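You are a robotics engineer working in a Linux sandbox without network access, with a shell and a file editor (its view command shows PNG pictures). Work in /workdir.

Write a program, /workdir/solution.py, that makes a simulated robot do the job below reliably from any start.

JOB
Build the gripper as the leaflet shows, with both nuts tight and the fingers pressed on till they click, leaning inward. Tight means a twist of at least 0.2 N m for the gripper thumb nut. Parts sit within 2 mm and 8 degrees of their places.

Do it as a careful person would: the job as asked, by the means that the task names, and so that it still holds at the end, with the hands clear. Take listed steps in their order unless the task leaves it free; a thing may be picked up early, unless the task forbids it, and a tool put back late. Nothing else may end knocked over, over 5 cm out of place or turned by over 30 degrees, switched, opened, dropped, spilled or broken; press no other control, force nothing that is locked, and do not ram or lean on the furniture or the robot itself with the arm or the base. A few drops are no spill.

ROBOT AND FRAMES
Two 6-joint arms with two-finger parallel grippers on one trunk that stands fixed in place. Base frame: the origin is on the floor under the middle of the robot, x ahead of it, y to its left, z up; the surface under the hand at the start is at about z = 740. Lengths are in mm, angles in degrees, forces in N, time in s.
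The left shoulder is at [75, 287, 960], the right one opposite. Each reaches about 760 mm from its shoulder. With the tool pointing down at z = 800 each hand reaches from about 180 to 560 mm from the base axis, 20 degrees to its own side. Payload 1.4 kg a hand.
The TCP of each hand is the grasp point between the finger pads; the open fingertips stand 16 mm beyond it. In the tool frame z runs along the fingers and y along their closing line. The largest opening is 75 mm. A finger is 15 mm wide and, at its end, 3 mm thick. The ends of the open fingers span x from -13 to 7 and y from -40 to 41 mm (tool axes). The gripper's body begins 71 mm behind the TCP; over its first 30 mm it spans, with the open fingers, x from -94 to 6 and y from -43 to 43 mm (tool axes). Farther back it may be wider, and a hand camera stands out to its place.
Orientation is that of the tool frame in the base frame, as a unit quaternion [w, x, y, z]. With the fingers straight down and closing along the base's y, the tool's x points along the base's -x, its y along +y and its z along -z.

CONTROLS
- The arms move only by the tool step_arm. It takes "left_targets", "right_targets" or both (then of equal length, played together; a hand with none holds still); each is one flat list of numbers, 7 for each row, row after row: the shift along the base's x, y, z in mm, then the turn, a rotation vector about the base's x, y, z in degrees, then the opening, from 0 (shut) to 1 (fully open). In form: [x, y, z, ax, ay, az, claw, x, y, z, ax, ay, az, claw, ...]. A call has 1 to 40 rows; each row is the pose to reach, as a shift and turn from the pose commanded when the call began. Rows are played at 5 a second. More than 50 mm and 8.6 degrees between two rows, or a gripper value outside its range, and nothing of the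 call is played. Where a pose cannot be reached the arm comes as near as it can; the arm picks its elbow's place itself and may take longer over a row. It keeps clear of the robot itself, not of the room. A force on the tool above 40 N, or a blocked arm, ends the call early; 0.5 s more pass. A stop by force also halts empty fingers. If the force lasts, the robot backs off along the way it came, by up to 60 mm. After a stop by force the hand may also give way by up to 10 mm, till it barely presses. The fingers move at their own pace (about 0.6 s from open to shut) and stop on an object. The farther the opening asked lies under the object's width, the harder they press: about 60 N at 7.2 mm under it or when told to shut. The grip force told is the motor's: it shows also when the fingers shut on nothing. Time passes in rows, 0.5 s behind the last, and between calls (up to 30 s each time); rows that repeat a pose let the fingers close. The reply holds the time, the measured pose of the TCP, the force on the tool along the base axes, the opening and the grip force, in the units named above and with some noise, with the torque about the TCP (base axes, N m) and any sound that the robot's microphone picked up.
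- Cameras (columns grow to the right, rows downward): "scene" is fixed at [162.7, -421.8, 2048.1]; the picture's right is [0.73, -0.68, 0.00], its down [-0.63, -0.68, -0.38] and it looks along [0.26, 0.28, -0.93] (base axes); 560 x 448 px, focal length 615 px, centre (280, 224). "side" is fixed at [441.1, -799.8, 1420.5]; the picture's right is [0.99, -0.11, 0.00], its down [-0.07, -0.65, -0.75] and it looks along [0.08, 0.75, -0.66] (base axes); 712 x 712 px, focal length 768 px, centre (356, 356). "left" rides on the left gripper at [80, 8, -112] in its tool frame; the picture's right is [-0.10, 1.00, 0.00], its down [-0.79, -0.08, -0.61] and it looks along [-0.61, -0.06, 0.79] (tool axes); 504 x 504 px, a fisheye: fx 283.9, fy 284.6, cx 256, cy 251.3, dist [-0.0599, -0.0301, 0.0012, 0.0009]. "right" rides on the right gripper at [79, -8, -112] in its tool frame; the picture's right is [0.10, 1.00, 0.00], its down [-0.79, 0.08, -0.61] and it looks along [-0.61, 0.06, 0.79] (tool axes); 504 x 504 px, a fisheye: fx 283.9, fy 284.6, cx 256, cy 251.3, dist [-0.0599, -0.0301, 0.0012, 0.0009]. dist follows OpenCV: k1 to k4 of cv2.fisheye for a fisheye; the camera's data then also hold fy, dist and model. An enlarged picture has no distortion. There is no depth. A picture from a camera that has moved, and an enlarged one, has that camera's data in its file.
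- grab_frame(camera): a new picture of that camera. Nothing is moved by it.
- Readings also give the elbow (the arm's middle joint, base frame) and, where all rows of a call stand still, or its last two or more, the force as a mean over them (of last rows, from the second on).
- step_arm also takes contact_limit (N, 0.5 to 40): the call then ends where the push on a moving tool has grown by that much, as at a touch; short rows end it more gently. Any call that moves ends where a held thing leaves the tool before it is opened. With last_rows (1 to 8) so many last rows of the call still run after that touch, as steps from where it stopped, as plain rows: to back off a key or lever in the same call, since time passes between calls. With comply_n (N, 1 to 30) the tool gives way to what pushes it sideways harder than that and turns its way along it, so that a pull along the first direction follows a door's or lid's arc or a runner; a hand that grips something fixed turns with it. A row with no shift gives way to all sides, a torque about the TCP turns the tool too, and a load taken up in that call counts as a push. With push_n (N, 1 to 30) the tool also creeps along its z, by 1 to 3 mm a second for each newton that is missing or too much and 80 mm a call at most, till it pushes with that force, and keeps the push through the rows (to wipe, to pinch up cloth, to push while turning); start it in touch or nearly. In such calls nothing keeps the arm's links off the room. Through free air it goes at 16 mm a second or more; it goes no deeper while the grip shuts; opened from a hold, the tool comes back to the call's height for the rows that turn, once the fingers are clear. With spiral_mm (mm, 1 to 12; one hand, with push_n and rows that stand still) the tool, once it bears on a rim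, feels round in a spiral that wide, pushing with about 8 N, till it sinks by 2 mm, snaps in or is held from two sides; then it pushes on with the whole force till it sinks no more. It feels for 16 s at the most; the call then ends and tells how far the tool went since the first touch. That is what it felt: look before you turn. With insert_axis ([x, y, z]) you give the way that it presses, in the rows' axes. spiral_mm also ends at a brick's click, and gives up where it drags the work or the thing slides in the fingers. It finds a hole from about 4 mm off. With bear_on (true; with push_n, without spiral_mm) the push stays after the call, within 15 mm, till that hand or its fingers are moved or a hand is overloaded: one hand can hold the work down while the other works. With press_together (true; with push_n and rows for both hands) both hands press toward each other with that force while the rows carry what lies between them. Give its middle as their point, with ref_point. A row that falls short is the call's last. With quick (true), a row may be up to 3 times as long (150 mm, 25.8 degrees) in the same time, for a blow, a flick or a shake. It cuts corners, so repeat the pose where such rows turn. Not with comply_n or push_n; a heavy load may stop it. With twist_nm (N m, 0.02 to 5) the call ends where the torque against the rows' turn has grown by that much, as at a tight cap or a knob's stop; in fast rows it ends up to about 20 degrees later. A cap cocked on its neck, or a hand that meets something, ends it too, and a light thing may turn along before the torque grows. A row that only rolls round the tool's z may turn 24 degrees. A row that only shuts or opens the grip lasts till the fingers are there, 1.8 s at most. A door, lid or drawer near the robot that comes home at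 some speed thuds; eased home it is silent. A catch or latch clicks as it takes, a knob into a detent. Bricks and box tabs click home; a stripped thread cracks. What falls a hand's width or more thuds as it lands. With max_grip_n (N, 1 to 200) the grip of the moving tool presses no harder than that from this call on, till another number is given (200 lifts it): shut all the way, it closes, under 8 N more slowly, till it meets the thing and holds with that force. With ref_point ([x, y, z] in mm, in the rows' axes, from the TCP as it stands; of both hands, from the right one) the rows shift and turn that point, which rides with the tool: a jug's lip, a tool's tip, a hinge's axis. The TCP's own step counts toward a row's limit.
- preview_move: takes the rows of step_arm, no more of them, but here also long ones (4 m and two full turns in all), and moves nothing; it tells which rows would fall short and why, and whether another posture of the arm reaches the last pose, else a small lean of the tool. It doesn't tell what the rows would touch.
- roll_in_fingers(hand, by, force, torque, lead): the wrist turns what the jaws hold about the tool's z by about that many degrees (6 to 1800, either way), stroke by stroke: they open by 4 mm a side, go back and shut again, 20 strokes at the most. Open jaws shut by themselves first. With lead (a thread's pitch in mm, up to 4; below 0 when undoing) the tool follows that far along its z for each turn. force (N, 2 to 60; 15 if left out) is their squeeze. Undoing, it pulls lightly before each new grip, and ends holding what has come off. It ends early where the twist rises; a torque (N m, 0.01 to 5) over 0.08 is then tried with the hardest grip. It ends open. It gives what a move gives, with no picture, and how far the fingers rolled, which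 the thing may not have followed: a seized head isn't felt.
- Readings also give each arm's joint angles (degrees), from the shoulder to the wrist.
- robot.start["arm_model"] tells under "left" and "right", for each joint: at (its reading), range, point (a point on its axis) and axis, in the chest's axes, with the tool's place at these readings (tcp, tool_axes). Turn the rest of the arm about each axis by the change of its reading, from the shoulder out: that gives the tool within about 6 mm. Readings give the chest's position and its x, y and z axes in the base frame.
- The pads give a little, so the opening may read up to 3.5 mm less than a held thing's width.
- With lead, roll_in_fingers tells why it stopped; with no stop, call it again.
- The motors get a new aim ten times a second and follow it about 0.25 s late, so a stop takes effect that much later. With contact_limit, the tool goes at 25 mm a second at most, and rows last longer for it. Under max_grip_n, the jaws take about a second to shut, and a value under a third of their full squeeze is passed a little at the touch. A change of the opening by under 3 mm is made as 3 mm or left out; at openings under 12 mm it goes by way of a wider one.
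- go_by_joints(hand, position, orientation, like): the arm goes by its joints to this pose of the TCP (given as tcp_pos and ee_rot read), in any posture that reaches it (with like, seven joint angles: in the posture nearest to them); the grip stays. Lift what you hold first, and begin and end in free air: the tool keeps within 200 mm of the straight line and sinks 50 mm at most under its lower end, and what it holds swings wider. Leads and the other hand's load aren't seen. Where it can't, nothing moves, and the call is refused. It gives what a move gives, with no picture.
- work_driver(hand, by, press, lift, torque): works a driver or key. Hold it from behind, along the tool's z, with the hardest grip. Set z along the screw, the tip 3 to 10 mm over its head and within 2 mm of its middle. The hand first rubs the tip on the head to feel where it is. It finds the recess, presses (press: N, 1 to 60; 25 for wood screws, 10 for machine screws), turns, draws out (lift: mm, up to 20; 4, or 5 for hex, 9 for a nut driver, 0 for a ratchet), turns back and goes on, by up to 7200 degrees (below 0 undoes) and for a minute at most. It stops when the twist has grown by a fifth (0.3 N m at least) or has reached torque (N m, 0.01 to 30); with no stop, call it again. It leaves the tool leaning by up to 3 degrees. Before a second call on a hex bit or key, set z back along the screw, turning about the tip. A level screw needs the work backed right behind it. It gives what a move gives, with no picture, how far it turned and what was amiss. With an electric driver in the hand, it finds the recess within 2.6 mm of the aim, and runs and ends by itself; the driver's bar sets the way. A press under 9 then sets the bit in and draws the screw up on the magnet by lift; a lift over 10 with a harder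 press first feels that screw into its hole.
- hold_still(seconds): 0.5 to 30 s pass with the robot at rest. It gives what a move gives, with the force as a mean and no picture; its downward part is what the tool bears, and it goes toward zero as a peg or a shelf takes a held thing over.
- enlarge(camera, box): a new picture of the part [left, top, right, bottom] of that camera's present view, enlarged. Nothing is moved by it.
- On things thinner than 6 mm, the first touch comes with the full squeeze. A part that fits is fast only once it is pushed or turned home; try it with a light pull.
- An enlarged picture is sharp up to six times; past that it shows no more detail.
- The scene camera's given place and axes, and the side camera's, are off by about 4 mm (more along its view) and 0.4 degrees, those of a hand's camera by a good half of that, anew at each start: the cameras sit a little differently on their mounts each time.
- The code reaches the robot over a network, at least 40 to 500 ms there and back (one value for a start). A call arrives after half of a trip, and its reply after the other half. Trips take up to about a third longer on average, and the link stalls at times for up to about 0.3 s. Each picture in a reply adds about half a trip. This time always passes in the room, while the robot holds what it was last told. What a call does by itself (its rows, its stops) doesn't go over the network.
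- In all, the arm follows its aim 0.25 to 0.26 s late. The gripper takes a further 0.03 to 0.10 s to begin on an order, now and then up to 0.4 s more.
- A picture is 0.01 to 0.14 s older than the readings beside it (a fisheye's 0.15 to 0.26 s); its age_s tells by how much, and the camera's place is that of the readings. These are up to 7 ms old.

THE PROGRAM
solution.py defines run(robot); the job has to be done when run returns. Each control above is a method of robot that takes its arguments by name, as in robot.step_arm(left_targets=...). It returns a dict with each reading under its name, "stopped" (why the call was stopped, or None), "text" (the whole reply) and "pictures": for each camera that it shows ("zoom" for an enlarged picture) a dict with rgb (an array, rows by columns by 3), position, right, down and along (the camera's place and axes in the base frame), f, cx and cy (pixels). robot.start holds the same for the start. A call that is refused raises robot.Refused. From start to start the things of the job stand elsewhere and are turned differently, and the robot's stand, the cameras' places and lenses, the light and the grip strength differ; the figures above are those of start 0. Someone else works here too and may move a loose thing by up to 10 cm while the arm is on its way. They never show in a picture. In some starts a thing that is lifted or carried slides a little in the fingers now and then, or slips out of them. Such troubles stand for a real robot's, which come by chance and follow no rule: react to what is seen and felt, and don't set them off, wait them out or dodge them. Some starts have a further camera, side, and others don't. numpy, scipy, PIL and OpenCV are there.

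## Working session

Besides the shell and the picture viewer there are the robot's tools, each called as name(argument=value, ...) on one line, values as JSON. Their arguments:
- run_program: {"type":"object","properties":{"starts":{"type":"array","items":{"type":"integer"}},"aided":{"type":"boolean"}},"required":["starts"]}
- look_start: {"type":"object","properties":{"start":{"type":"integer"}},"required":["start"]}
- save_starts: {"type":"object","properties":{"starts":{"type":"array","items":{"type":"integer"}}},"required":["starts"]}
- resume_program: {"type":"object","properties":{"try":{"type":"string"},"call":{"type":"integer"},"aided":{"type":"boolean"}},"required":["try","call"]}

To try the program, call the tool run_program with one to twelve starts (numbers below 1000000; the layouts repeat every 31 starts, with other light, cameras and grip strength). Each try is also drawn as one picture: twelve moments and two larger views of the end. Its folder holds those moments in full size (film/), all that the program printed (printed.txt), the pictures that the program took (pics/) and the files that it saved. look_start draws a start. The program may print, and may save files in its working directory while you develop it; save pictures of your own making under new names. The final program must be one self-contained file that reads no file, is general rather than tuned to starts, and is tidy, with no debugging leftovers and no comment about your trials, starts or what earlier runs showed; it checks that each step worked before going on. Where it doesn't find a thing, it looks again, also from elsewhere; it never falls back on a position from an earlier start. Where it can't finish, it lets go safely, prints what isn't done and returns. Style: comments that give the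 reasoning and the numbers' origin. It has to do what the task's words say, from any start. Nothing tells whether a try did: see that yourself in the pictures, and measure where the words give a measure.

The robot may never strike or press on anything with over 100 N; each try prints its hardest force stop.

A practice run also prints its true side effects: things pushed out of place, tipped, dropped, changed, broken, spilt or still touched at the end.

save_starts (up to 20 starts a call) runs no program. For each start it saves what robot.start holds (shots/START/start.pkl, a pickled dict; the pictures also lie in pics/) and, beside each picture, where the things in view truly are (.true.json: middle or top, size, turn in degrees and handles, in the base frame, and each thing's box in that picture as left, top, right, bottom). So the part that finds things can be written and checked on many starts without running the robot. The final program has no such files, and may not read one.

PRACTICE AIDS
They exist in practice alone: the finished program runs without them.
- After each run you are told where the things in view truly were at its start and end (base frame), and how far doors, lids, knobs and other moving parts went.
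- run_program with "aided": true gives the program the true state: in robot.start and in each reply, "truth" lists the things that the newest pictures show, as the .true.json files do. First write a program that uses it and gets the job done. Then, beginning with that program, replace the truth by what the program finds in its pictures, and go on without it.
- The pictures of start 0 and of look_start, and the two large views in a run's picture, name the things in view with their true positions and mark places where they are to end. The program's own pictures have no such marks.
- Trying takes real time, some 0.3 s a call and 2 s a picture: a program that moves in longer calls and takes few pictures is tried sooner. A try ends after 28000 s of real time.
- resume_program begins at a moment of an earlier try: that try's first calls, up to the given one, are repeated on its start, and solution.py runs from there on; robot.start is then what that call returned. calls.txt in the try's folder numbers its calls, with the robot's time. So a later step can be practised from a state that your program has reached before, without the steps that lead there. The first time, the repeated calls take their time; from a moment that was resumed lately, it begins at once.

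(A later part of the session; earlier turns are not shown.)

```bash
cd /workdir && cat src/f_belief.py src/g_arm.py src/h_grasp.py
```

```text
from e_kin import *
# ---------------------------------------------------------------------------------------------
# What is known only roughly (the arms' flaws, the cameras' mounts, the things' places) is held in
# one extended Kalman filter, so that every picture improves all that it bears on.
# ---------------------------------------------------------------------------------------------
class Belief:
    def __init__(self):
        self.mean, self.cov = np.zeros(0), np.zeros((0, 0))

    def add(self, doubt):
        """Makes room for more unknowns and tells where they are."""
        first = len(self.mean)
        self.mean, self.cov = np.r_[self.mean, np.zeros(len(doubt))], block_diag(self.cov, doubt)
        return slice(first, len(self.mean))

    def fade(self, span, kept, doubt):
        """Some unknowns have drifted: a share of their values is kept, and doubt is added."""
        kept = np.broadcast_to(kept, len(doubt))
        self.mean[span] *= kept
        self.cov[span] *= kept[:, None]
        self.cov[:, span] *= kept
        self.cov[span, span] += doubt

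    def replace(self, span, rates, doubt):
        """Some unknowns give way to new ones, which depend on all the old ones by these rates."""
        shared = rates @ self.cov
        self.cov[span], self.cov[:, span] = shared, shared.T
        self.cov[span, span] = shared @ rates.T + doubt
        self.mean[span] = 0

    def learn(self, relation, noise, fit):
        """Takes in a fit. relation() gives the expected pose in the camera's frame and its rates."""
        before = self.mean.copy()
        for _ in range(3):
            where, rates = relation()
            doubt = rates @ self.cov @ rates.T + noise
            gain = self.cov @ np.linalg.solve(doubt, rates).T
            miss = gap(np.eye(4), inv(where) @ fit.where)
            self.mean = before + gain @ (miss + rates @ (self.mean - before))
        left = np.linalg.inv(np.linalg.inv(doubt) + fit.information)
        self.cov = self.cov - gain @ (doubt - left) @ gain.T
        self.cov = (self.cov + self.cov.T) / 2


class Frame:
    """A pose that rides with a parent (None: the room) and is known within some doubt."""

    def __init__(self, belief, parent, local, doubt):
        self.belief, self.span = belief, belief.add(doubt)
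        self.parent, self.nominal = parent, local

    def put(self, parent, local, doubt):
        self.parent, self.nominal = parent, local
        self.belief.fade(self.span, 0.0, doubt)

    def hand_over(self, parent, place, kept, doubt):
        """It now lies at that place of the room and rides with another parent. kept maps its old
        error against that parent to the new one, and doubt is added, both in the room's axes."""
        axes = carried(pose(turn=place[:3, :3]))
        rates = self.rates(place) - (parent.rates(place) if parent else 0)
        self.belief.replace(self.span, axes.T @ kept @ axes @ rates, axes.T @ doubt @ axes)
        self.parent, self.nominal = parent, inv(parent.pose) @ place if parent else place

    def in_own_axes(self, doubt, about):
        """A doubt that is given in the room's axes, with its turns about a point of the room."""
        rates = carried(inv(self.pose) @ pose(about))
        return rates @ doubt @ rates.T

    def blur(self, doubt):
        self.belief.fade(self.span, 1.0, doubt)

    @property
    def local(self):
        return self.nominal @ displaced(self.belief.mean[self.span])

    @property
    def pose(self):
        return self.parent.pose @ self.local if self.parent else self.local

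    def rates(self, at):
        """How a frame that rides with this one, and now lies at that pose, moves with the unknowns."""
        out = self.parent.rates(at) if self.parent else np.zeros((6, len(self.belief.mean)))
        out[:, self.span] += carried(inv(at) @ self.pose)
        return out


from f_belief import *
# ---------------------------------------------------------------------------------------------
# An arm: where its tool truly is, and how to get it to a true pose in spite of soft joints
# ---------------------------------------------------------------------------------------------
class Trouble(Exception):
    """A step went wrong and has to be begun anew."""


class Slipped(Trouble):
    pass


class Stopped(Trouble):
    pass


WANDER = 0.04         # degrees: what the model of the flaws leaves unexplained in a joint
PLAY = 0.15           # degrees: the usual backlash to either side
ROW_MM, ROW_DEGREES = 30.0, 7.0      # well within what a row may take
# The robot keeps its hands off its stand. As preview_move tells, that acts like a block that ends
# at this x and z, and like these balls round the hand: x, y, z in the tool frame, and radius.
STAND_X, STAND_Z = 174.0, 857.0
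HAND_BALLS = np.array([[-44, 0, -80, 58], [0, 0, 0, 28], [85, 0, -120, 10], [-44, 0, -165, 23]])


class Arm:
    def __init__(self, robot, hand, belief):
        self.robot, self.hand, self.belief = robot, hand, belief
        self.chain = Chain(robot.start, hand)
        self.side = 1 if hand == "left" else -1
        # The flaws, sized from camera views in many postures: each link is off by a millimetre or
        # two, each joint's zero by some degrees, and each joint sags under load and has backlash.
        links = [block_diag(doubts(1.3, 1.3, 1.3), doubts(0.3, 0.3, 0.3) + 3 ** 2 * np.outer(a, a))
                 for a in self.chain.axes]
        self.span = belief.add(block_diag(*links, doubts(1, 1, 1, 0.3, 0.3, 0.3),
                                          doubts(0.01, 0.1, 0.1, 0.4, 0.4, 0.4), doubts(*[PLAY] * 6)))
        self.wander = belief.add(doubts(*[WANDER] * 6))
        self.lens = Picture(robot.start["pictures"][hand])
        self.mount = inv(self.chain.tool) @ self.lens.told
        self.camera = Frame(belief, self, self.mount, doubts(2.5, 2.5, 3, 0.3, 0.3, 0.3))
        self.q, self.aim = self.chain.at.copy(), self.chain.at.copy()
        self.slack = np.zeros(6)      # where each joint lies in its backlash, from -1 to 1
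        self.width = self.opening = robot.start[hand + "_width"]
        self.held_width, self.load = None, 0.0
        self.shyness = 20.0           # mm kept from the stand: the readings are off by that much
        self.reply = robot.start

    # ----- where the tool truly is

    def torques(self, q):
        """Gravity's torque on each joint in N m, from a rough guess of the links' masses in kg."""
        links = self.chain.links(q)
        at = [link[:3, 3] / 1000 for link in links]
        masses = [(1, (at[1] + at[2]) / 2, 1.5), (2, (at[2] + at[3]) / 2, 1.0), (3, at[4], 0.5),
                  (4, at[5], 0.4), (5, apply(links[6], [-44, 0, -90]) / 1000, 0.8), (5, at[6], self.load)]
        moments = np.array([sum(kg * (where - at[j]) for last, where, kg in masses if last >= j)
                            for j in range(6)])
        axes = np.array([link[:3, :3] @ axis for link, axis in zip(links, self.chain.axes)])
        return np.sum(np.cross(moments, -9.81 * Z) * axes, 1)

    def links(self, q):
        flaws = self.belief.mean[self.span].reshape(9, 6)
        extra = flaws[7] * self.torques(q) + flaws[8] * self.slack + self.belief.mean[self.wander]
        return self.chain.links(q + extra, flaws[:7])

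    @property
    def pose(self):
        return self.links(self.q)[-1]

    def rates(self, at):
        links, back = self.links(self.q), inv(at)
        joints = self.chain.jacobian(links, at)
        out = np.zeros((6, len(self.belief.mean)))
        out[:, self.span] = np.hstack([carried(back @ link) for link in links]
                                      + [joints * self.torques(self.q), joints * self.slack])
        out[:, self.wander] = joints
        return out

    @property
    def offsets(self):
        """By how many degrees the joints truly stand beyond their readings."""
        return self.chain.inverse(self.pose)[0] - self.q

    def joints_for(self, tool):
        """The readings at which the tool is truly at that pose, or as near as the arm gets."""
        q = self.chain.inverse(tool)[0] - self.offsets
        low, high = (self.chain.limits + [1.5, -1.5]).T
        low[2] = 21      # the elbow is straight at 14 degrees
        for _ in range(4):
            q = np.clip(q, low, high)
            links = self.links(q)
            weights = np.array([1, 1, 1, 4, 4, 4.0])
            rates = self.chain.jacobian(links, links[-1]) * weights[:, None]
            miss = gap(np.eye(4), inv(links[-1]) @ tool) * weights
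            q = q + np.linalg.solve(rates.T @ rates + 0.001 * np.eye(6), rates.T @ miss)
        return np.clip(q, low, high)

    def strain(self, tools, offsets=None):
        """A cost for tool poses near the stand or the end of a joint or of the reach; inf beyond."""
        q, bend = self.chain.inverse(tools)
        offsets = self.offsets if offsets is None else offsets
        q, bend = q - offsets, np.minimum(bend, bend - offsets[2])
        room = np.minimum(q - self.chain.limits[:, 0], self.chain.limits[:, 1] - q).min(-1)
        balls = tools[..., ::2, :3] @ HAND_BALLS[:, :3].T + tools[..., ::2, 3:] - [[STAND_X], [STAND_Z]]
        spare = (np.linalg.norm(np.maximum(balls, 0), axis=-2) - HAND_BALLS[:, 3]).min(-1) - self.shyness
        cost = (np.maximum(34 - bend, 0) + np.maximum(14 - room, 0) + np.maximum(20 - spare, 0)) / 3
        # Folded up tighter than 135 degrees, the hand nears the arm's own base.
        return np.where((bend > 16) & (bend < 135) & (room > 5) & (spare > 0), cost, np.inf)

    def take_joints(self, q):
        change = q - self.q
        self.q = q
        self.slack = np.clip(self.slack - change / PLAY, -1, 1)
        kept = np.exp(-np.abs(change) / 6 - norm(change) / 30)
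        self.belief.fade(self.wander, kept, doubts(*WANDER * np.sqrt(1 - kept ** 2)))

    def read(self, reply):
        """The joint angles come rounded to 0.1 degree; the TCP's reading makes them finer."""
        self.reply, self.width = reply, reply[self.hand + "_width"]
        w, x, y, z = reply[self.hand + "_ee_rot"]
        told = pose(reply[self.hand + "_tcp_pos"], Rotation.from_quat([x, y, z, w]).as_matrix())
        q = np.array(reply[self.hand + "_joint angles"], float)[JOINTS]
        links = self.chain.links(q)
        weights = 1 / np.array([0.08, 0.08, 0.08, 0.05, 0.05, 0.05])
        rates = self.chain.jacobian(links, links[-1]) * weights[:, None]
        miss = gap(np.eye(4), inv(links[-1]) @ told) * weights
        self.take_joints(q + np.linalg.solve(rates.T @ rates + np.eye(6) / 0.04 ** 2, rates.T @ miss))

    @property
    def force(self):
        return np.array(self.reply[self.hand + "_wrist_force"])

    @property
    def twist(self):
        """The torque on the tool about the upright."""
        return self.reply[self.hand + "_wrist_torque"][2]

    def shoot(self, box=None):
        """A picture from the hand's camera, enlarged if a box is given."""
        if box is None:
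            picture = Picture(self.robot.grab_frame(camera=self.hand)["pictures"][self.hand])
        else:
            picture = Picture(self.robot.enlarge(camera=self.hand, box=box)["pictures"]["zoom"])
        q, bend = self.chain.inverse(picture.told @ inv(self.mount))
        if bend > 20:
            self.take_joints(q)
        return picture

    # ----- moving

    def play(self, aims, opening=None, pace=1.0, rest=0, **options):
        """Leads the joints' aim through these, in rows as long as pace allows, and rests some rows."""
        if opening is not None:
            self.opening = float(np.clip(opening, 0, MOST_OPENING))
        path = [self.aim]
        for aim in aims:
            start = path[-1]
            tools = [self.chain.forward(start + (aim - start) * s) for s in (0, 0.25, 0.5, 0.75, 1)]
            longest = max(max(norm(g[:3]) / ROW_MM, norm(g[3:]) / ROW_DEGREES)
                          for g in map(gap, tools, tools[1:]))
            count = max(1, int(np.ceil(4 * longest / pace)))
            path += [start + (aim - start) * (k + 1) / count for k in range(count)]
        path = path[1:] + path[-1:] * rest
        if pace > 1:
            options["quick"] = True
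        for first in range(0, len(path), 40):
            rows, origin = path[first:first + 40], self.chain.forward(self.aim)
            targets = [float(v) for q in rows
                       for v in (*gap(origin, self.chain.forward(q)), self.opening / MOST_OPENING)]
            self.read(self.robot.step_arm(**{self.hand + "_targets": targets}, **options))
            is_short = "out of reach" in self.reply["text"]
            self.aim = self.q.copy() if self.reply["stopped"] or is_short else rows[-1]
            # The pads give by up to 3.5 mm.
            if self.held_width and self.width < max(self.held_width - 5, self.held_width / 4):
                raise Slipped("it slipped out of the fingers")
            if self.reply["stopped"]:
                raise Stopped(f"the {self.hand} arm was stopped: {self.reply['stopped']}")
            if is_short:
                self.shyness += 10
                raise Trouble(f"the {self.hand} arm doesn't reach there")

    def follow(self, tools, **options):
        """Moves the aim as the tool would have to move, which keeps the lead that the joints'
        friction takes up."""
        self.play([self.aim + self.joints_for(tool) - self.q for tool in tools], **options)

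    def glide(self, tool, **options):
        """To a true pose along a straight line."""
        start = self.pose
        way = gap(start, tool)
        count = int(np.ceil(max(norm(way[:3]) / 12, norm(way[3:]) / 5, 1)))
        self.follow([moved(start, way * (k + 1) / count) for k in range(count)], **options)

    def miss(self, tool, way=Z):
        """What is left to a pose: how far down against that way, and the rest. Turns under 0.3
        degrees are let be: the wrist sticks that much."""
        miss = gap(self.pose, tool)
        left = -miss[2] / way[2]
        return left, np.r_[miss[:3] + left * way, miss[3:] - np.clip(miss[3:], -0.3, 0.3)]

    def nudge(self, down, aside, way=Z):
        """One short step of the aim. Returns how far the tool went down."""
        here = self.pose
        self.follow([moved(here, aside * [0.6, 0.6, 0.6, 0.4, 0.4, 0.4] - np.r_[down * way, 0, 0, 0])])
        return here[2, 3] - self.pose[2, 3]

    def approach(self, tool, within, way=Z):
        """Down through free air to a pose, steering by the readings. It never turns back, for at
        each turn the joints stick over some 10 mm of aim; and it keeps higher while it is off."""
        idle, pressed = 0, 0.0
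        for _ in range(30):
            left, aside = self.miss(tool, way)
            off = max(norm(aside[:3]), 0.7 * norm(aside[3:]))
            if left < 1.0 and (off < within or idle >= 5 and off < within + 1.5):
                return
            if pressed > 24 or idle > 12:
                break
            idle += left < 1.0
            down = np.clip(min(0.5 * left + 0.6, left - 0.5 * (off - within)), 0, 8)
            pressed = max(0.0, pressed + down - 2.5 * max(self.nudge(down, aside, way), 0))
        self.ease(pressed)
        raise Trouble(f"something is in the {self.hand} hand's way")

    def lower(self, tool, patience, step=1.5, play=0.0, way=Z):
        """Goes down to a pose in short steps, or till the tool bears on something. It doesn't steer
        against misses smaller than play.

        Force readings drown in the joints' friction, so a touch is told by the aim running ahead
        by patience mm (about 1 N each). Returns by how much it did, or 0 if the pose was reached."""
        pressed = 0.0
        while pressed < patience:
            left, aside = self.miss(tool, way)
            if left < 0.3:
                return 0.0
            aside[:3] *= max(0.0, 1 - play / max(norm(aside[:3]), 1e-9))
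            down = min(step, max(1.5, 0.5 * left), left + 0.4)
            pressed = max(0.0, pressed + down - 2.5 * max(self.nudge(down, aside, way), -0.1))
        return pressed

    def ease(self, pressed, keep=0.0):
        """Takes back the push that lower has left."""
        if pressed > keep:
            self.follow([shifted(self.pose, Z * (pressed - keep))])
        return min(pressed, keep)

    def relax(self, lead):
        """Gives the joints' aim this lead over their readings."""
        self.play([self.q + lead])

    def circle(self, radius, twist=0.0):
        """Leads the aim once round a level circle and back, rocking it about the upright."""
        here = self.pose
        sizes = [0.6] + [1.0] * 9 + [0.6, 0.0]
        angles = np.radians(45 * np.arange(len(sizes)))
        self.follow([moved(here, size * np.r_[radius * np.cos(a), radius * np.sin(a), 0, 0, 0,
                                              twist * np.sin(1.5 * a)]) for size, a in zip(sizes, angles)])

    def open(self, opening):
        self.held_width, self.load = None, 0.0
        self.play([self.aim], opening, rest=1, max_grip_n=200)

    def shut(self, force):
        self.play([self.aim], 0, rest=2, max_grip_n=force)


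from g_arm import *
# ---------------------------------------------------------------------------------------------
# How each part can be held, how it can lie, and which of its poses look and fit alike
# ---------------------------------------------------------------------------------------------
MAT_Z = 740.0
LEANS = (0, 4, -4, 7, -7, 10, -10)


def turns(count, flip=False):
    about_z = [level(0, 0, 0, 360 * k / count) for k in range(count)]
    return about_z + [p @ pose(Z * flip, rot(X * 180)) for p in about_z if flip]


class Kind:
    """A kind of part. Each hold is (point between two faces, closing axis, width, depths that the
    jaws' ends may reach beyond that point, leans of the closing axis, cost). force is the grip in N,
    tilt the most that the tool may be off the upright when the part is built in."""

    def __init__(self, name, alike, weight_at, force, tilt, holds, mass=0.0):
        self.name, self.shape, self.alike, self.mass = name, SHAPES[name], np.array(alike), mass
        self.weight_at, self.force, self.tilt, self.holds = np.array(weight_at, float), force, tilt, holds
        self.is_round = len(alike) >= 16
        self._grasps = self._rests = None

    @property
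    def grasps(self):
        """Tool poses in the part's frame, with their widths, costs, pinched points, and for each
        the two grasps that come 10 degrees further round (itself where there is none)."""
        if self._grasps is None:
            found, numbers = [], {}
            for hold, (point, axis, width, depths, leans, cost) in enumerate(self.holds):
                first = -Z if abs(axis @ Z) < 0.5 else X
                for side, depth, lean, step in product((1, -1), depths, leans, range(36)):
                    along = rot(axis * 10 * step) @ first
                    turn = np.c_[np.cross(side * axis, along), side * axis, along]
                    straight = pose(point - turn @ [PAD_X, 0, JAW_END - depth], turn)
                    # With a lean, the higher jaw still has to reach that depth.
                    deeper = width / 2 * abs(np.tan(np.radians(lean)))
                    tool = turned(straight, turn[:, 0] * lean, np.array(point, float))
                    tool = shifted(tool, tool[:3, 2] * deeper)
                    if clearance(hand_shapes(straight, width + 7), [(self.shape, np.eye(4))], 2) >= 1.5:
                        numbers[hold, side, depth, lean, step] = len(found)
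                        found.append((tool, width, cost + abs(lean) / 2 + depths.index(depth), (point, axis)))
            beside = [[numbers.get((*key[:4], (key[4] + by) % 36), number) for by in (-1, 1)]
                      for key, number in numbers.items()]
            self._grasps = [np.array(column, float) for column in zip(*found)] + [np.array(beside)]
        return self._grasps

    @property
    def rests(self):
        """The poses in which it lies still on z = 0, with its weight over the origin; upright first."""
        if self._rests is None:
            corners, self._rests = self.shape.corners, []
            downs = [-Z, Z] + ([X] if self.is_round else list(Solid(corners).normals))
            for down in downs:
                lie = Rotation.align_vectors([-Z], [down])[0].as_matrix()
                points = (corners - self.weight_at) @ lie.T
                foot = points[points[:, 2] < points[:, 2].min() + 0.05, :2]
                rolls = self.is_round and down is X
                if not rolls and (np.linalg.matrix_rank(foot - foot[0], 0.1) < 2
                                  or ConvexHull(foot).equations[:, 2].max() > 0.12 * points[:, 2].min()):
                    continue
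                known = [(rest @ self.alike)[:, 2, :3] for rest in self._rests]
                if not any((ups @ lie[2]).max() > 0.999 for ups in known):
                    self._rests.append(pose(-lie @ self.weight_at - Z * points[:, 2].min(), lie))
        return self._rests


BETWEEN_TEETH = rot(Z * 11.25) @ Y
KINDS = {kind.name: kind for kind in (
    Kind("body", turns(1), (0, 0, 22), 60, 35,
         [((0, 0, 26), Y, 58, (9, 5), LEANS, 0)], mass=0.85),
    Kind("servo", turns(1), (0, 0, 18), 30, 20,
         [((0, 0, 31), Y, 20, (3.5,), (0,), 0), ((0, 0, 31), X, 40, (3.5,), (0,), 3),
          ((0, 0, 19), Y, 20, (5,), (0,), 2), ((0, 0, 19), X, 40, (5,), (0,), 3)]),
    Kind("spacer", turns(24, 12), (0, 0, 6), 25, 20,
         [((0, 0, 6), Y, 16, (3.5, 2), (0,), 0)]),
    Kind("frame", turns(2), (0, 0, 7), 40, 20,
         [((0, 0, 10), Y, 58, (6, 2), LEANS, 0)]
         + [((0, y, 13), Y, 6.6, (4.5,), LEANS, 2) for y in (-25.7, 25.7)]),
    Kind("pinion", turns(16, 10), (0, 0, 5), 25, 20,
         [((0, 0, 5), BETWEEN_TEETH, 26.5, (2.5, 1), (0,), 0)]),
    Kind("slider", turns(1), (-13, 10, 8), 30, 20,
         [((0, 0, 25), Y, 12, (4.5,), (0,), 0), ((0, 0, 25), X, 10.8, (4.5,), (0,), 0),
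          ((0, 7, 5), Y, 30, (2.5,), (0,), 4), ((-22, 18, 5), Z, 10, (2,), (0,), 4)]),
    Kind("cover", turns(2), (0, 0, 2.9), 40, 10,
         [((0, 0, 2.9), Y, 58, (1.6,), LEANS, 0)]
         + [((x, y, 2.9), Y, 21.5, (4, 1.6), LEANS, 2) for x in (-26.8, 26.8) for y in (-18.25, 18.25)]),
    Kind("nut", turns(24), (0, 0, 8), 30, 1,
         [((0, 0, 9), Y, 25.3, (4.5,), (0,), 0)]),
    Kind("finger", turns(1), (-3, 0, 22), 50, 20,
         [((-5, 0, 28), Y, 20, (8,), (0,), 0), ((-8, 0, 47), X, 6, (8, 4.5), (0,), 1),
          ((0, 0, 10), X, 18, (5,), (0,), 3)]),
    Kind("tip", turns(2), (0, 0, 14), 20, 20,
         [((0, 0, 16), Y, 20.8, (8, 4), (0,), 0), ((0, 0, 16), X, 13, (8, 4), (0,), 1)]),
)}
```

```bash
cd /workdir && cat src/i_scene.py src/j_plan.py
```

```text
from h_grasp import *
# ---------------------------------------------------------------------------------------------
# The things on the table, and how they are measured with a camera
# ---------------------------------------------------------------------------------------------
TRAY_FLOOR = 4.0
RIM = Shape([box(-120, 120, -125, 125, 0, 12)], [box(-116, 116, -121, 121, -1, 13)], pitch=4)
# Room kept free round the leaflet, which leans back 30 degrees behind the trays, and the robot's stand.
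KEEP_OUT = [(Shape([Solid([[x, y, z] for x, z in ((688, 740), (900, 740), (900, 1105))
                           for y in (-600, 600)])], pitch=60), np.eye(4)),
            (Shape([box(-100, STAND_X, -600, 600, 700, STAND_Z)], pitch=60), np.eye(4))]


class NotSeen(Trouble):
    pass


class Thing(Frame):
    """A part or a tray. Its parent is None (it lies loose), an arm, or the body it is built into."""

    def __init__(self, belief, name, place, doubt):
        super().__init__(belief, None, place, doubt)
        self.name, self.shape, self.kind = name, SHAPES[name], KINDS.get(name)
        # Blur and shading shift its outline by some 0.2 mm, alike in picture after picture. So it
        # looks nearer or farther than it is by a share, which is an unknown too.
        self.swell_doubt = doubts(0.2 / self.shape.half.mean())
        self.swell = belief.add(self.swell_doubt)

    def hand_over(self, *arguments):
        super().hand_over(*arguments)
        self.belief.fade(self.swell, 0.6, (1 - 0.6 ** 2) * self.swell_doubt)

    def sliding(self, mm, degrees):
        """The doubt of a thing that lies flat: it may be shifted and turned, but not tipped."""
        is_spinning = self.kind and self.kind.is_round and self.name != "pinion"
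        axes = carried(pose(turn=self.pose[:3, :3].T))
        doubt = axes @ doubts(mm, mm, 0.05, 0.05, 0.05, degrees) @ axes.T
        return doubt * np.outer(*[[1, 1, 1, 1, 1, 0.001 if is_spinning else 1]] * 2) + 1e-6 * np.eye(6)

    def lay(self, place, mm, degrees):
        self.put(None, place, np.eye(6))
        self.put(None, place, self.sliding(mm, degrees))


class Scene:
    def __init__(self, robot):
        self.robot, self.belief = robot, Belief()
        self.arms = [Arm(robot, hand, self.belief) for hand in ("left", "right")]
        self.things, self.trays = [], []

    def add(self, name, place, mm, degrees):
        thing = Thing(self.belief, name, place, np.eye(6))
        thing.lay(place, mm, degrees)
        (self.trays if name == "tray" else self.things).append(thing)
        return thing

    def children(self, parent):
        return [thing for thing in self.things if thing.parent is parent]

    def floor(self, point):
        """The height of what a loose thing lies on there."""
        for tray in self.trays:
            if np.all(np.abs(apply(inv(tray.pose), point)[:2]) < tray.shape.half[:2]):
                return MAT_Z + TRAY_FLOOR
        return MAT_Z

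    def obstacles(self, *but):
        return ([(thing.shape, thing.pose) for thing in self.things if thing not in but]
                + [(RIM, tray.pose) for tray in self.trays] + KEEP_OUT)

    def relation(self, camera, thing):
        """The pose in which the thing's middle seems to lie in the camera's frame, and its rates."""
        at = thing.pose @ pose(thing.shape.middle)
        where, rates = inv(camera.pose) @ at, thing.rates(at) - camera.rates(at)
        rates[:3, thing.swell] = (where[:3, 3] @ where[:3, :3])[:, None]
        return shifted(where, where[:3, 3] * self.belief.mean[thing.swell]), rates

    def zoom(self, arm, points):
        """A picture from the hand that is filled by these points of the room."""
        lens = arm.lens
        pixels = np.clip(lens.project(apply(inv(arm.camera.pose), points)), 60, lens.size - 60)
        half = np.clip(np.ptp(pixels, axis=0).max() / 2 + 14, 42, 190)
        middle = np.clip((pixels.min(0) + pixels.max(0)) / 2, half + 40, lens.size - half - 40)
        return arm.shoot([float(round(v)) for v in (*(middle - half), *(middle + half))])

    def measure(self, camera, pictures, thing, company=(), stray=None, least=0.3, loose=0.0):
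        """Fits a thing, with others that keep their places to it within loose mm, and learns from
        that. stray is the doubt of a jump that it may have made. Returns the fit, or None."""
        where, rates = self.relation(camera, thing)
        to_middle = inv(thing.pose @ pose(thing.shape.middle))
        parts = [(t.shape, to_middle @ t.pose) for t in (thing, *company)]
        screens = [(t.shape, t.pose) for t in self.things if t is not thing and t not in company]
        if camera.parent:
            screens += hand_shapes(camera.parent.pose, camera.parent.width)[:-1]
        screens = [(shape, where @ to_middle @ place) for shape, place in screens]
        # The shapes are true to about 0.12 mm, which a small thing turns into much doubt about its
        # distance and its angles.
        error = 0.12 + loose
        size = max(norm(apply(place, shape.middle)) + shape.radius for shape, place in parts)
        view = unit(inv(where)[:3, 3])
        noise = block_diag(error ** 2 * (np.eye(3) + np.outer(view, view) * (norm(where[:3, 3]) / size / 2) ** 2),
                           np.degrees(error / size) ** 2 * np.eye(3))
        doubt = rates @ self.belief.cov @ rates.T + noise
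        fit = locate(pictures, where, parts, screens, doubt, np.zeros(3))
        jumped = False
        if stray is not None:
            wider = doubt + rates[:, thing.span] @ stray @ rates[:, thing.span].T
            other = locate(pictures, where, parts, screens, wider, np.zeros(3))
            jumped = other.quality > fit.quality + 0.04
            fit = other if jumped else fit
        if fit.quality < least or fit.count < 12:
            return None
        if jumped:
            thing.blur(stray)
        self.belief.learn(lambda: self.relation(camera, thing), noise, fit)
        return fit

    def calibrate_mount(self, arm):
        """Finds how the hand's camera sits, from the open jaws in its picture."""
        tool = Frame(self.belief, arm, np.eye(4), 1e-9 * np.eye(6))
        tool.shape, tool.swell = Shape([box(-1, 1, -1, 1, -1, 1)]), self.belief.add(doubts(0.002))
        jaws = hand_shapes(np.eye(4), arm.width)[:2]
        ends = apply(arm.pose, [[0, y * (arm.width / 2 + 8), z] for y in (-1, 1) for z in (16, -35)])
        pictures = [self.zoom(arm, ends)]
        where, rates = self.relation(arm.camera, tool)
        noise = doubts(0.15, 0.1, 0.15, 0.1, 0.1, 0.1)
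        screens = [(Shape([box(-94, 10, -62, 62, -250, -48)], pitch=60), where)]
        fit = locate(pictures, where, jaws, screens, rates @ self.belief.cov @ rates.T + noise, np.zeros(3))
        if fit.quality > 0.3:
            self.belief.learn(lambda: self.relation(arm.camera, tool), noise, fit)
        return fit


from i_scene import *
# ---------------------------------------------------------------------------------------------
# Planning: which hand takes a part how, and where it is put down on the way if it has to be
# regripped, turned over or passed to the other hand
# ---------------------------------------------------------------------------------------------
TRANSFER_COST = 12.0      # in the units of Arm.strain
SPOTS = [(x, side * y) for side in (1, -1) for x, y in ((340, 190), (310, 280), (345, 350))] \
    + [(450, 0)]
HAND_CORNERS = np.vstack([apply(place, shape.corners) for shape, place in hand_shapes(np.eye(4), 0)])
ON_JAW = np.arange(len(HAND_CORNERS)) < len(HAND_CORNERS) - len(PALM.corners) - len(CAMERA_ARM.corners)


def lowest(tools, openings):
    """The height of the hand's lowest corner, and of its lowest corner behind the jaws' ends."""
    up = tools[..., 2, :3]
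    heights = up @ HAND_CORNERS.T - np.abs(up[..., 1:2]) * np.asarray(openings)[..., None] / 2 * ON_JAW
    heights = heights + tools[..., 2, 3:]
    return heights.min(-1), heights[..., HAND_CORNERS[:, 2] < -40].min(-1)


def tilt_of(tools):
    return np.degrees(np.arccos(np.clip(-tools[..., 2, 2], -1, 1)))


def way_out(tool):
    """Up, as nearly as the jaws can go without rubbing on what lies between them."""
    return unit(Z - tool[:3, 1] * tool[2, 1])


def posture_costs(arm, tools, widths, floor, rise, most_tilt=62):
    """What it costs to grip at these tool poses and to rise from there; inf where it can't be done."""
    costs = np.full(tools.shape[:-2], np.inf)
    ends, backs = lowest(tools, np.minimum(widths + 8, MOST_OPENING))
    tilts = tilt_of(tools)
    fine = (ends > floor + 0.9) & (backs > floor + 5) & (tilts < most_tilt + 0.5)
    raised = tools[fine]
    raised[:, 2, 3] += rise
    offsets = arm.offsets
    costs[fine] = (np.maximum(arm.strain(tools[fine], offsets), arm.strain(raised, offsets))
                   + tilts[fine] / 15 + np.maximum(floor + 2.2 - ends[fine], 0)
                   + np.maximum(floor + 12 - backs[fine], 0) / 3)
    return costs


def best_opening(tool, width, obstacles):
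    """The opening that leaves the most room to both the part and its neighbours, and that room."""
    margins = [min(margin, (MOST_OPENING - width) / 2) for margin in (8, 5.5, 3.5, 2.5)]
    room, margin = -np.inf, None
    for trial in margins:
        if min(trial, 6) > room:
            left = min(trial, clearance(hand_shapes(tool, width + 2 * trial), obstacles, 6))
            room, margin = max((room, margin), (left, trial), key=lambda pair: pair[0])
    return width + 2 * margin, room


def crowding(tool, width, obstacles):
    room = best_opening(tool, width, obstacles)[1]
    return np.inf if room < 0.8 else 1.5 * max(4.5 - room, 0) + 4 * max(2 - room, 0)


class Transfer:
    """One pick and place. alike is the turn that makes the thing's pose the one meant here; goal
    is the number of the goal that is reached, or None if the thing is only laid down, at place."""

    def __init__(self, arm, alike, grasp, width, pinch, goal, place, cost):
        self.arm, self.alike, self.grasp, self.width = arm, alike, grasp, width
        self.pinch, self.axis = pinch
        self.goal, self.place, self.cost = goal, place, cost


def waypoints(scene, thing, finishing):
    """For each arm and grasp: the least cost of going on by way of a free spot on the mat, and the
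    pose in which the part is then let go. finishing is the cost of going straight to the goal."""
    kind = thing.kind
    grasps, widths, costs, _, beside = kind.grasps
    others = scene.obstacles(thing)
    room = Shape([cylinder(0, 0, 2 * max(kind.shape.radius, 45) + 20, 0, 60)], pitch=10)
    spots = [p for p in SPOTS if clearance([(room, level(*p, MAT_Z))], others, 1) > 0]
    # A round part on its side might roll away, so it is only ever stood on an end.
    rests = [rest for rest in kind.rests if not kind.is_round or abs(rest[2, 2]) > 0.9]
    places = np.array([level(*spot, MAT_Z, yaw) @ rest
                       for spot in spots for rest in rests for yaw in range(0, 360, 15)])
    tools = places[:, None] @ grasps
    taking = np.array([posture_costs(arm, tools, widths, MAT_Z, 30) for arm in scene.arms])
    # Where the jaws reach under the part, it is let go up to 5 mm over the mat.
    drops = np.clip(MAT_Z + 2.2 - lowest(tools, np.minimum(widths + 8, MOST_OPENING))[0], 0, 5)
    tools[..., 2, 3] += drops
    laying = np.array([posture_costs(arm, tools, widths, MAT_Z, 30) for arm in scene.arms]) + drops
    # A part that is let go 10 degrees off its rest drops onto it; some can't be turned over otherwise.
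    choices = np.c_[np.arange(len(grasps)), beside]
    onward = np.full(finishing.shape, np.inf)
    for _ in range(3):
        rest_of_way = (taking + (costs + np.minimum(finishing, onward))[:, None]).min((0, 2))
        total = laying + rest_of_way[:, None] + TRANSFER_COST
        tipped = total.min(1)[:, choices] + [0, 8, 8]
        onward = tipped.min(2)
    used = choices[np.arange(len(grasps)), tipped.argmin(2)]
    where = np.take_along_axis(total.argmin(1), used, 1)
    return onward, tools[where, used] @ np.linalg.inv(grasps)


def plan(scene, thing, goals, rise):
    """The first transfer of the cheapest way to one of the goals, which are entered from rise mm
    above. None if there is no way."""
    kind, arms = thing.kind, scene.arms
    grasps, widths, costs, pinches, _ = kind.grasps
    others = scene.obstacles(thing)
    picks, puts = (thing.pose @ kind.alike)[:, None] @ grasps, np.array(goals)[:, None] @ grasps
    floor = scene.floor(apply(thing.pose, thing.shape.middle))
    picking = np.array([posture_costs(arm, picks, widths, floor, 25) for arm in arms]) + costs
    putting = np.array([posture_costs(arm, puts, widths, MAT_Z, rise + 15, kind.tilt) for arm in arms])
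    putting += tilt_of(puts) / 8
    known = {}

    def checked(costs_of_arms, tools, which, grasp):
        """Adds the cost of nearness to other things, which takes time, and so only when asked."""
        key = (id(tools), which, grasp)
        if key in known:
            return True
        known[key] = crowding(tools[which, grasp], widths[grasp], others)
        costs_of_arms[:, which, grasp] += known[key]
        return False

    def cheapest(onward):
        while True:
            total = picking.min(1) + np.minimum(putting.min(1), onward)
            arm, grasp = np.unravel_index(total.argmin(), total.shape)
            if not np.isfinite(total[arm, grasp]):
                return None
            source, goal = picking[arm, :, grasp].argmin(), putting[arm, :, grasp].argmin()
            if putting[arm, goal, grasp] > onward[arm, grasp]:
                goal = None
            if checked(picking, picks, source, grasp) and (goal is None or checked(putting, puts, goal, grasp)):
                return total[arm, grasp], arm, source, grasp, goal

    best, places = cheapest(np.full((2, len(grasps)), np.inf)), None
    if best is None or best[0] > TRANSFER_COST + 4:
        for arm, goal, grasp in np.argwhere(putting < putting.min() + 8)[:400]:
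            checked(putting, puts, goal, grasp)
        onward, places = waypoints(scene, thing, putting.min(1))
        best = cheapest(onward)
    if best is None:
        return None
    cost, arm, source, grasp, goal = best
    return Transfer(arms[arm], kind.alike[source], grasps[grasp], widths[grasp], pinches[grasp], goal,
                    places[arm, grasp] if goal is None else goals[goal], cost)


def within_reach(arm, tool):
    """The pose, drawn toward the shoulder as far as the elbow needs."""
    for _ in range(30):
        if arm.chain.inverse(tool)[1] - max(arm.offsets[2], 0) > 17:
            break
        tool = shifted(tool, 5 * unit((arm.chain.shoulder - tool[:3, 3]) * [1, 1, 0]))
    return tool


def travel(scene, arm, tool, opening=None, pace=1.0):
    """From free air to free air: up no higher than needed, so that a part that slips falls gently,
    over by the joints, and down."""
    held = scene.children(arm)
    load = [(thing.shape, thing.local) for thing in held]
    obstacles = scene.obstacles(*held)
    tops = [apply(place, shape.corners)[:, 2].max() for shape, place in obstacles]
    width = max(arm.width, opening or 0)

    def room(at, enough):
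        shapes = hand_shapes(at, width) + [(shape, at @ place) for shape, place in load]
        low = min(apply(place, shape.corners)[:, 2].min() for shape, place in shapes)
        near = [obstacle for obstacle, top in zip(obstacles, tops) if top > low - enough]
        return min(low - MAT_Z - TRAY_FLOOR, clearance(shapes, near, enough))

    start = arm.pose
    lower, upper = sorted((start[2, 3], tool[2, 3]))
    for height in (lower, *(upper + 20 * np.arange(10))):
        ends = [within_reach(arm, shifted(p, Z * max(height - p[2, 3], 0))) for p in (start, tool)]
        first, last = (arm.joints_for(p) for p in ends)
        count = int(max(norm(gap(*ends)[:3]) / 12, np.abs(last - first).max() / 5)) + 2
        # At speed the tool strays some 8 mm from its path; near the ends it is slow and may have
        # less room.
        shares = sorted(np.linspace(0, 1, count + 1)[1:-1], key=lambda s: abs(s - 0.5))
        needs = [min(16, 7 + 3 * count * min(s, 1 - s)) for s in shares]
        if all(room(arm.links(first + (last - first) * s)[-1], need) >= need for s, need in zip(shares, needs)):
            break
    goal = arm.joints_for(tool)
    easing = [first + (last - first) * s for s in (0.5 / count, 1 - 0.5 / count)]
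    # A heavy load hangs some 25 mm under the aim, so the aim keeps its lead.
    lead = (arm.aim - arm.q) * (arm.load > 0)
    arm.play(lead + [first, first, *easing, last, last, (last + goal) / 2, goal], opening, pace, rest=1)
```

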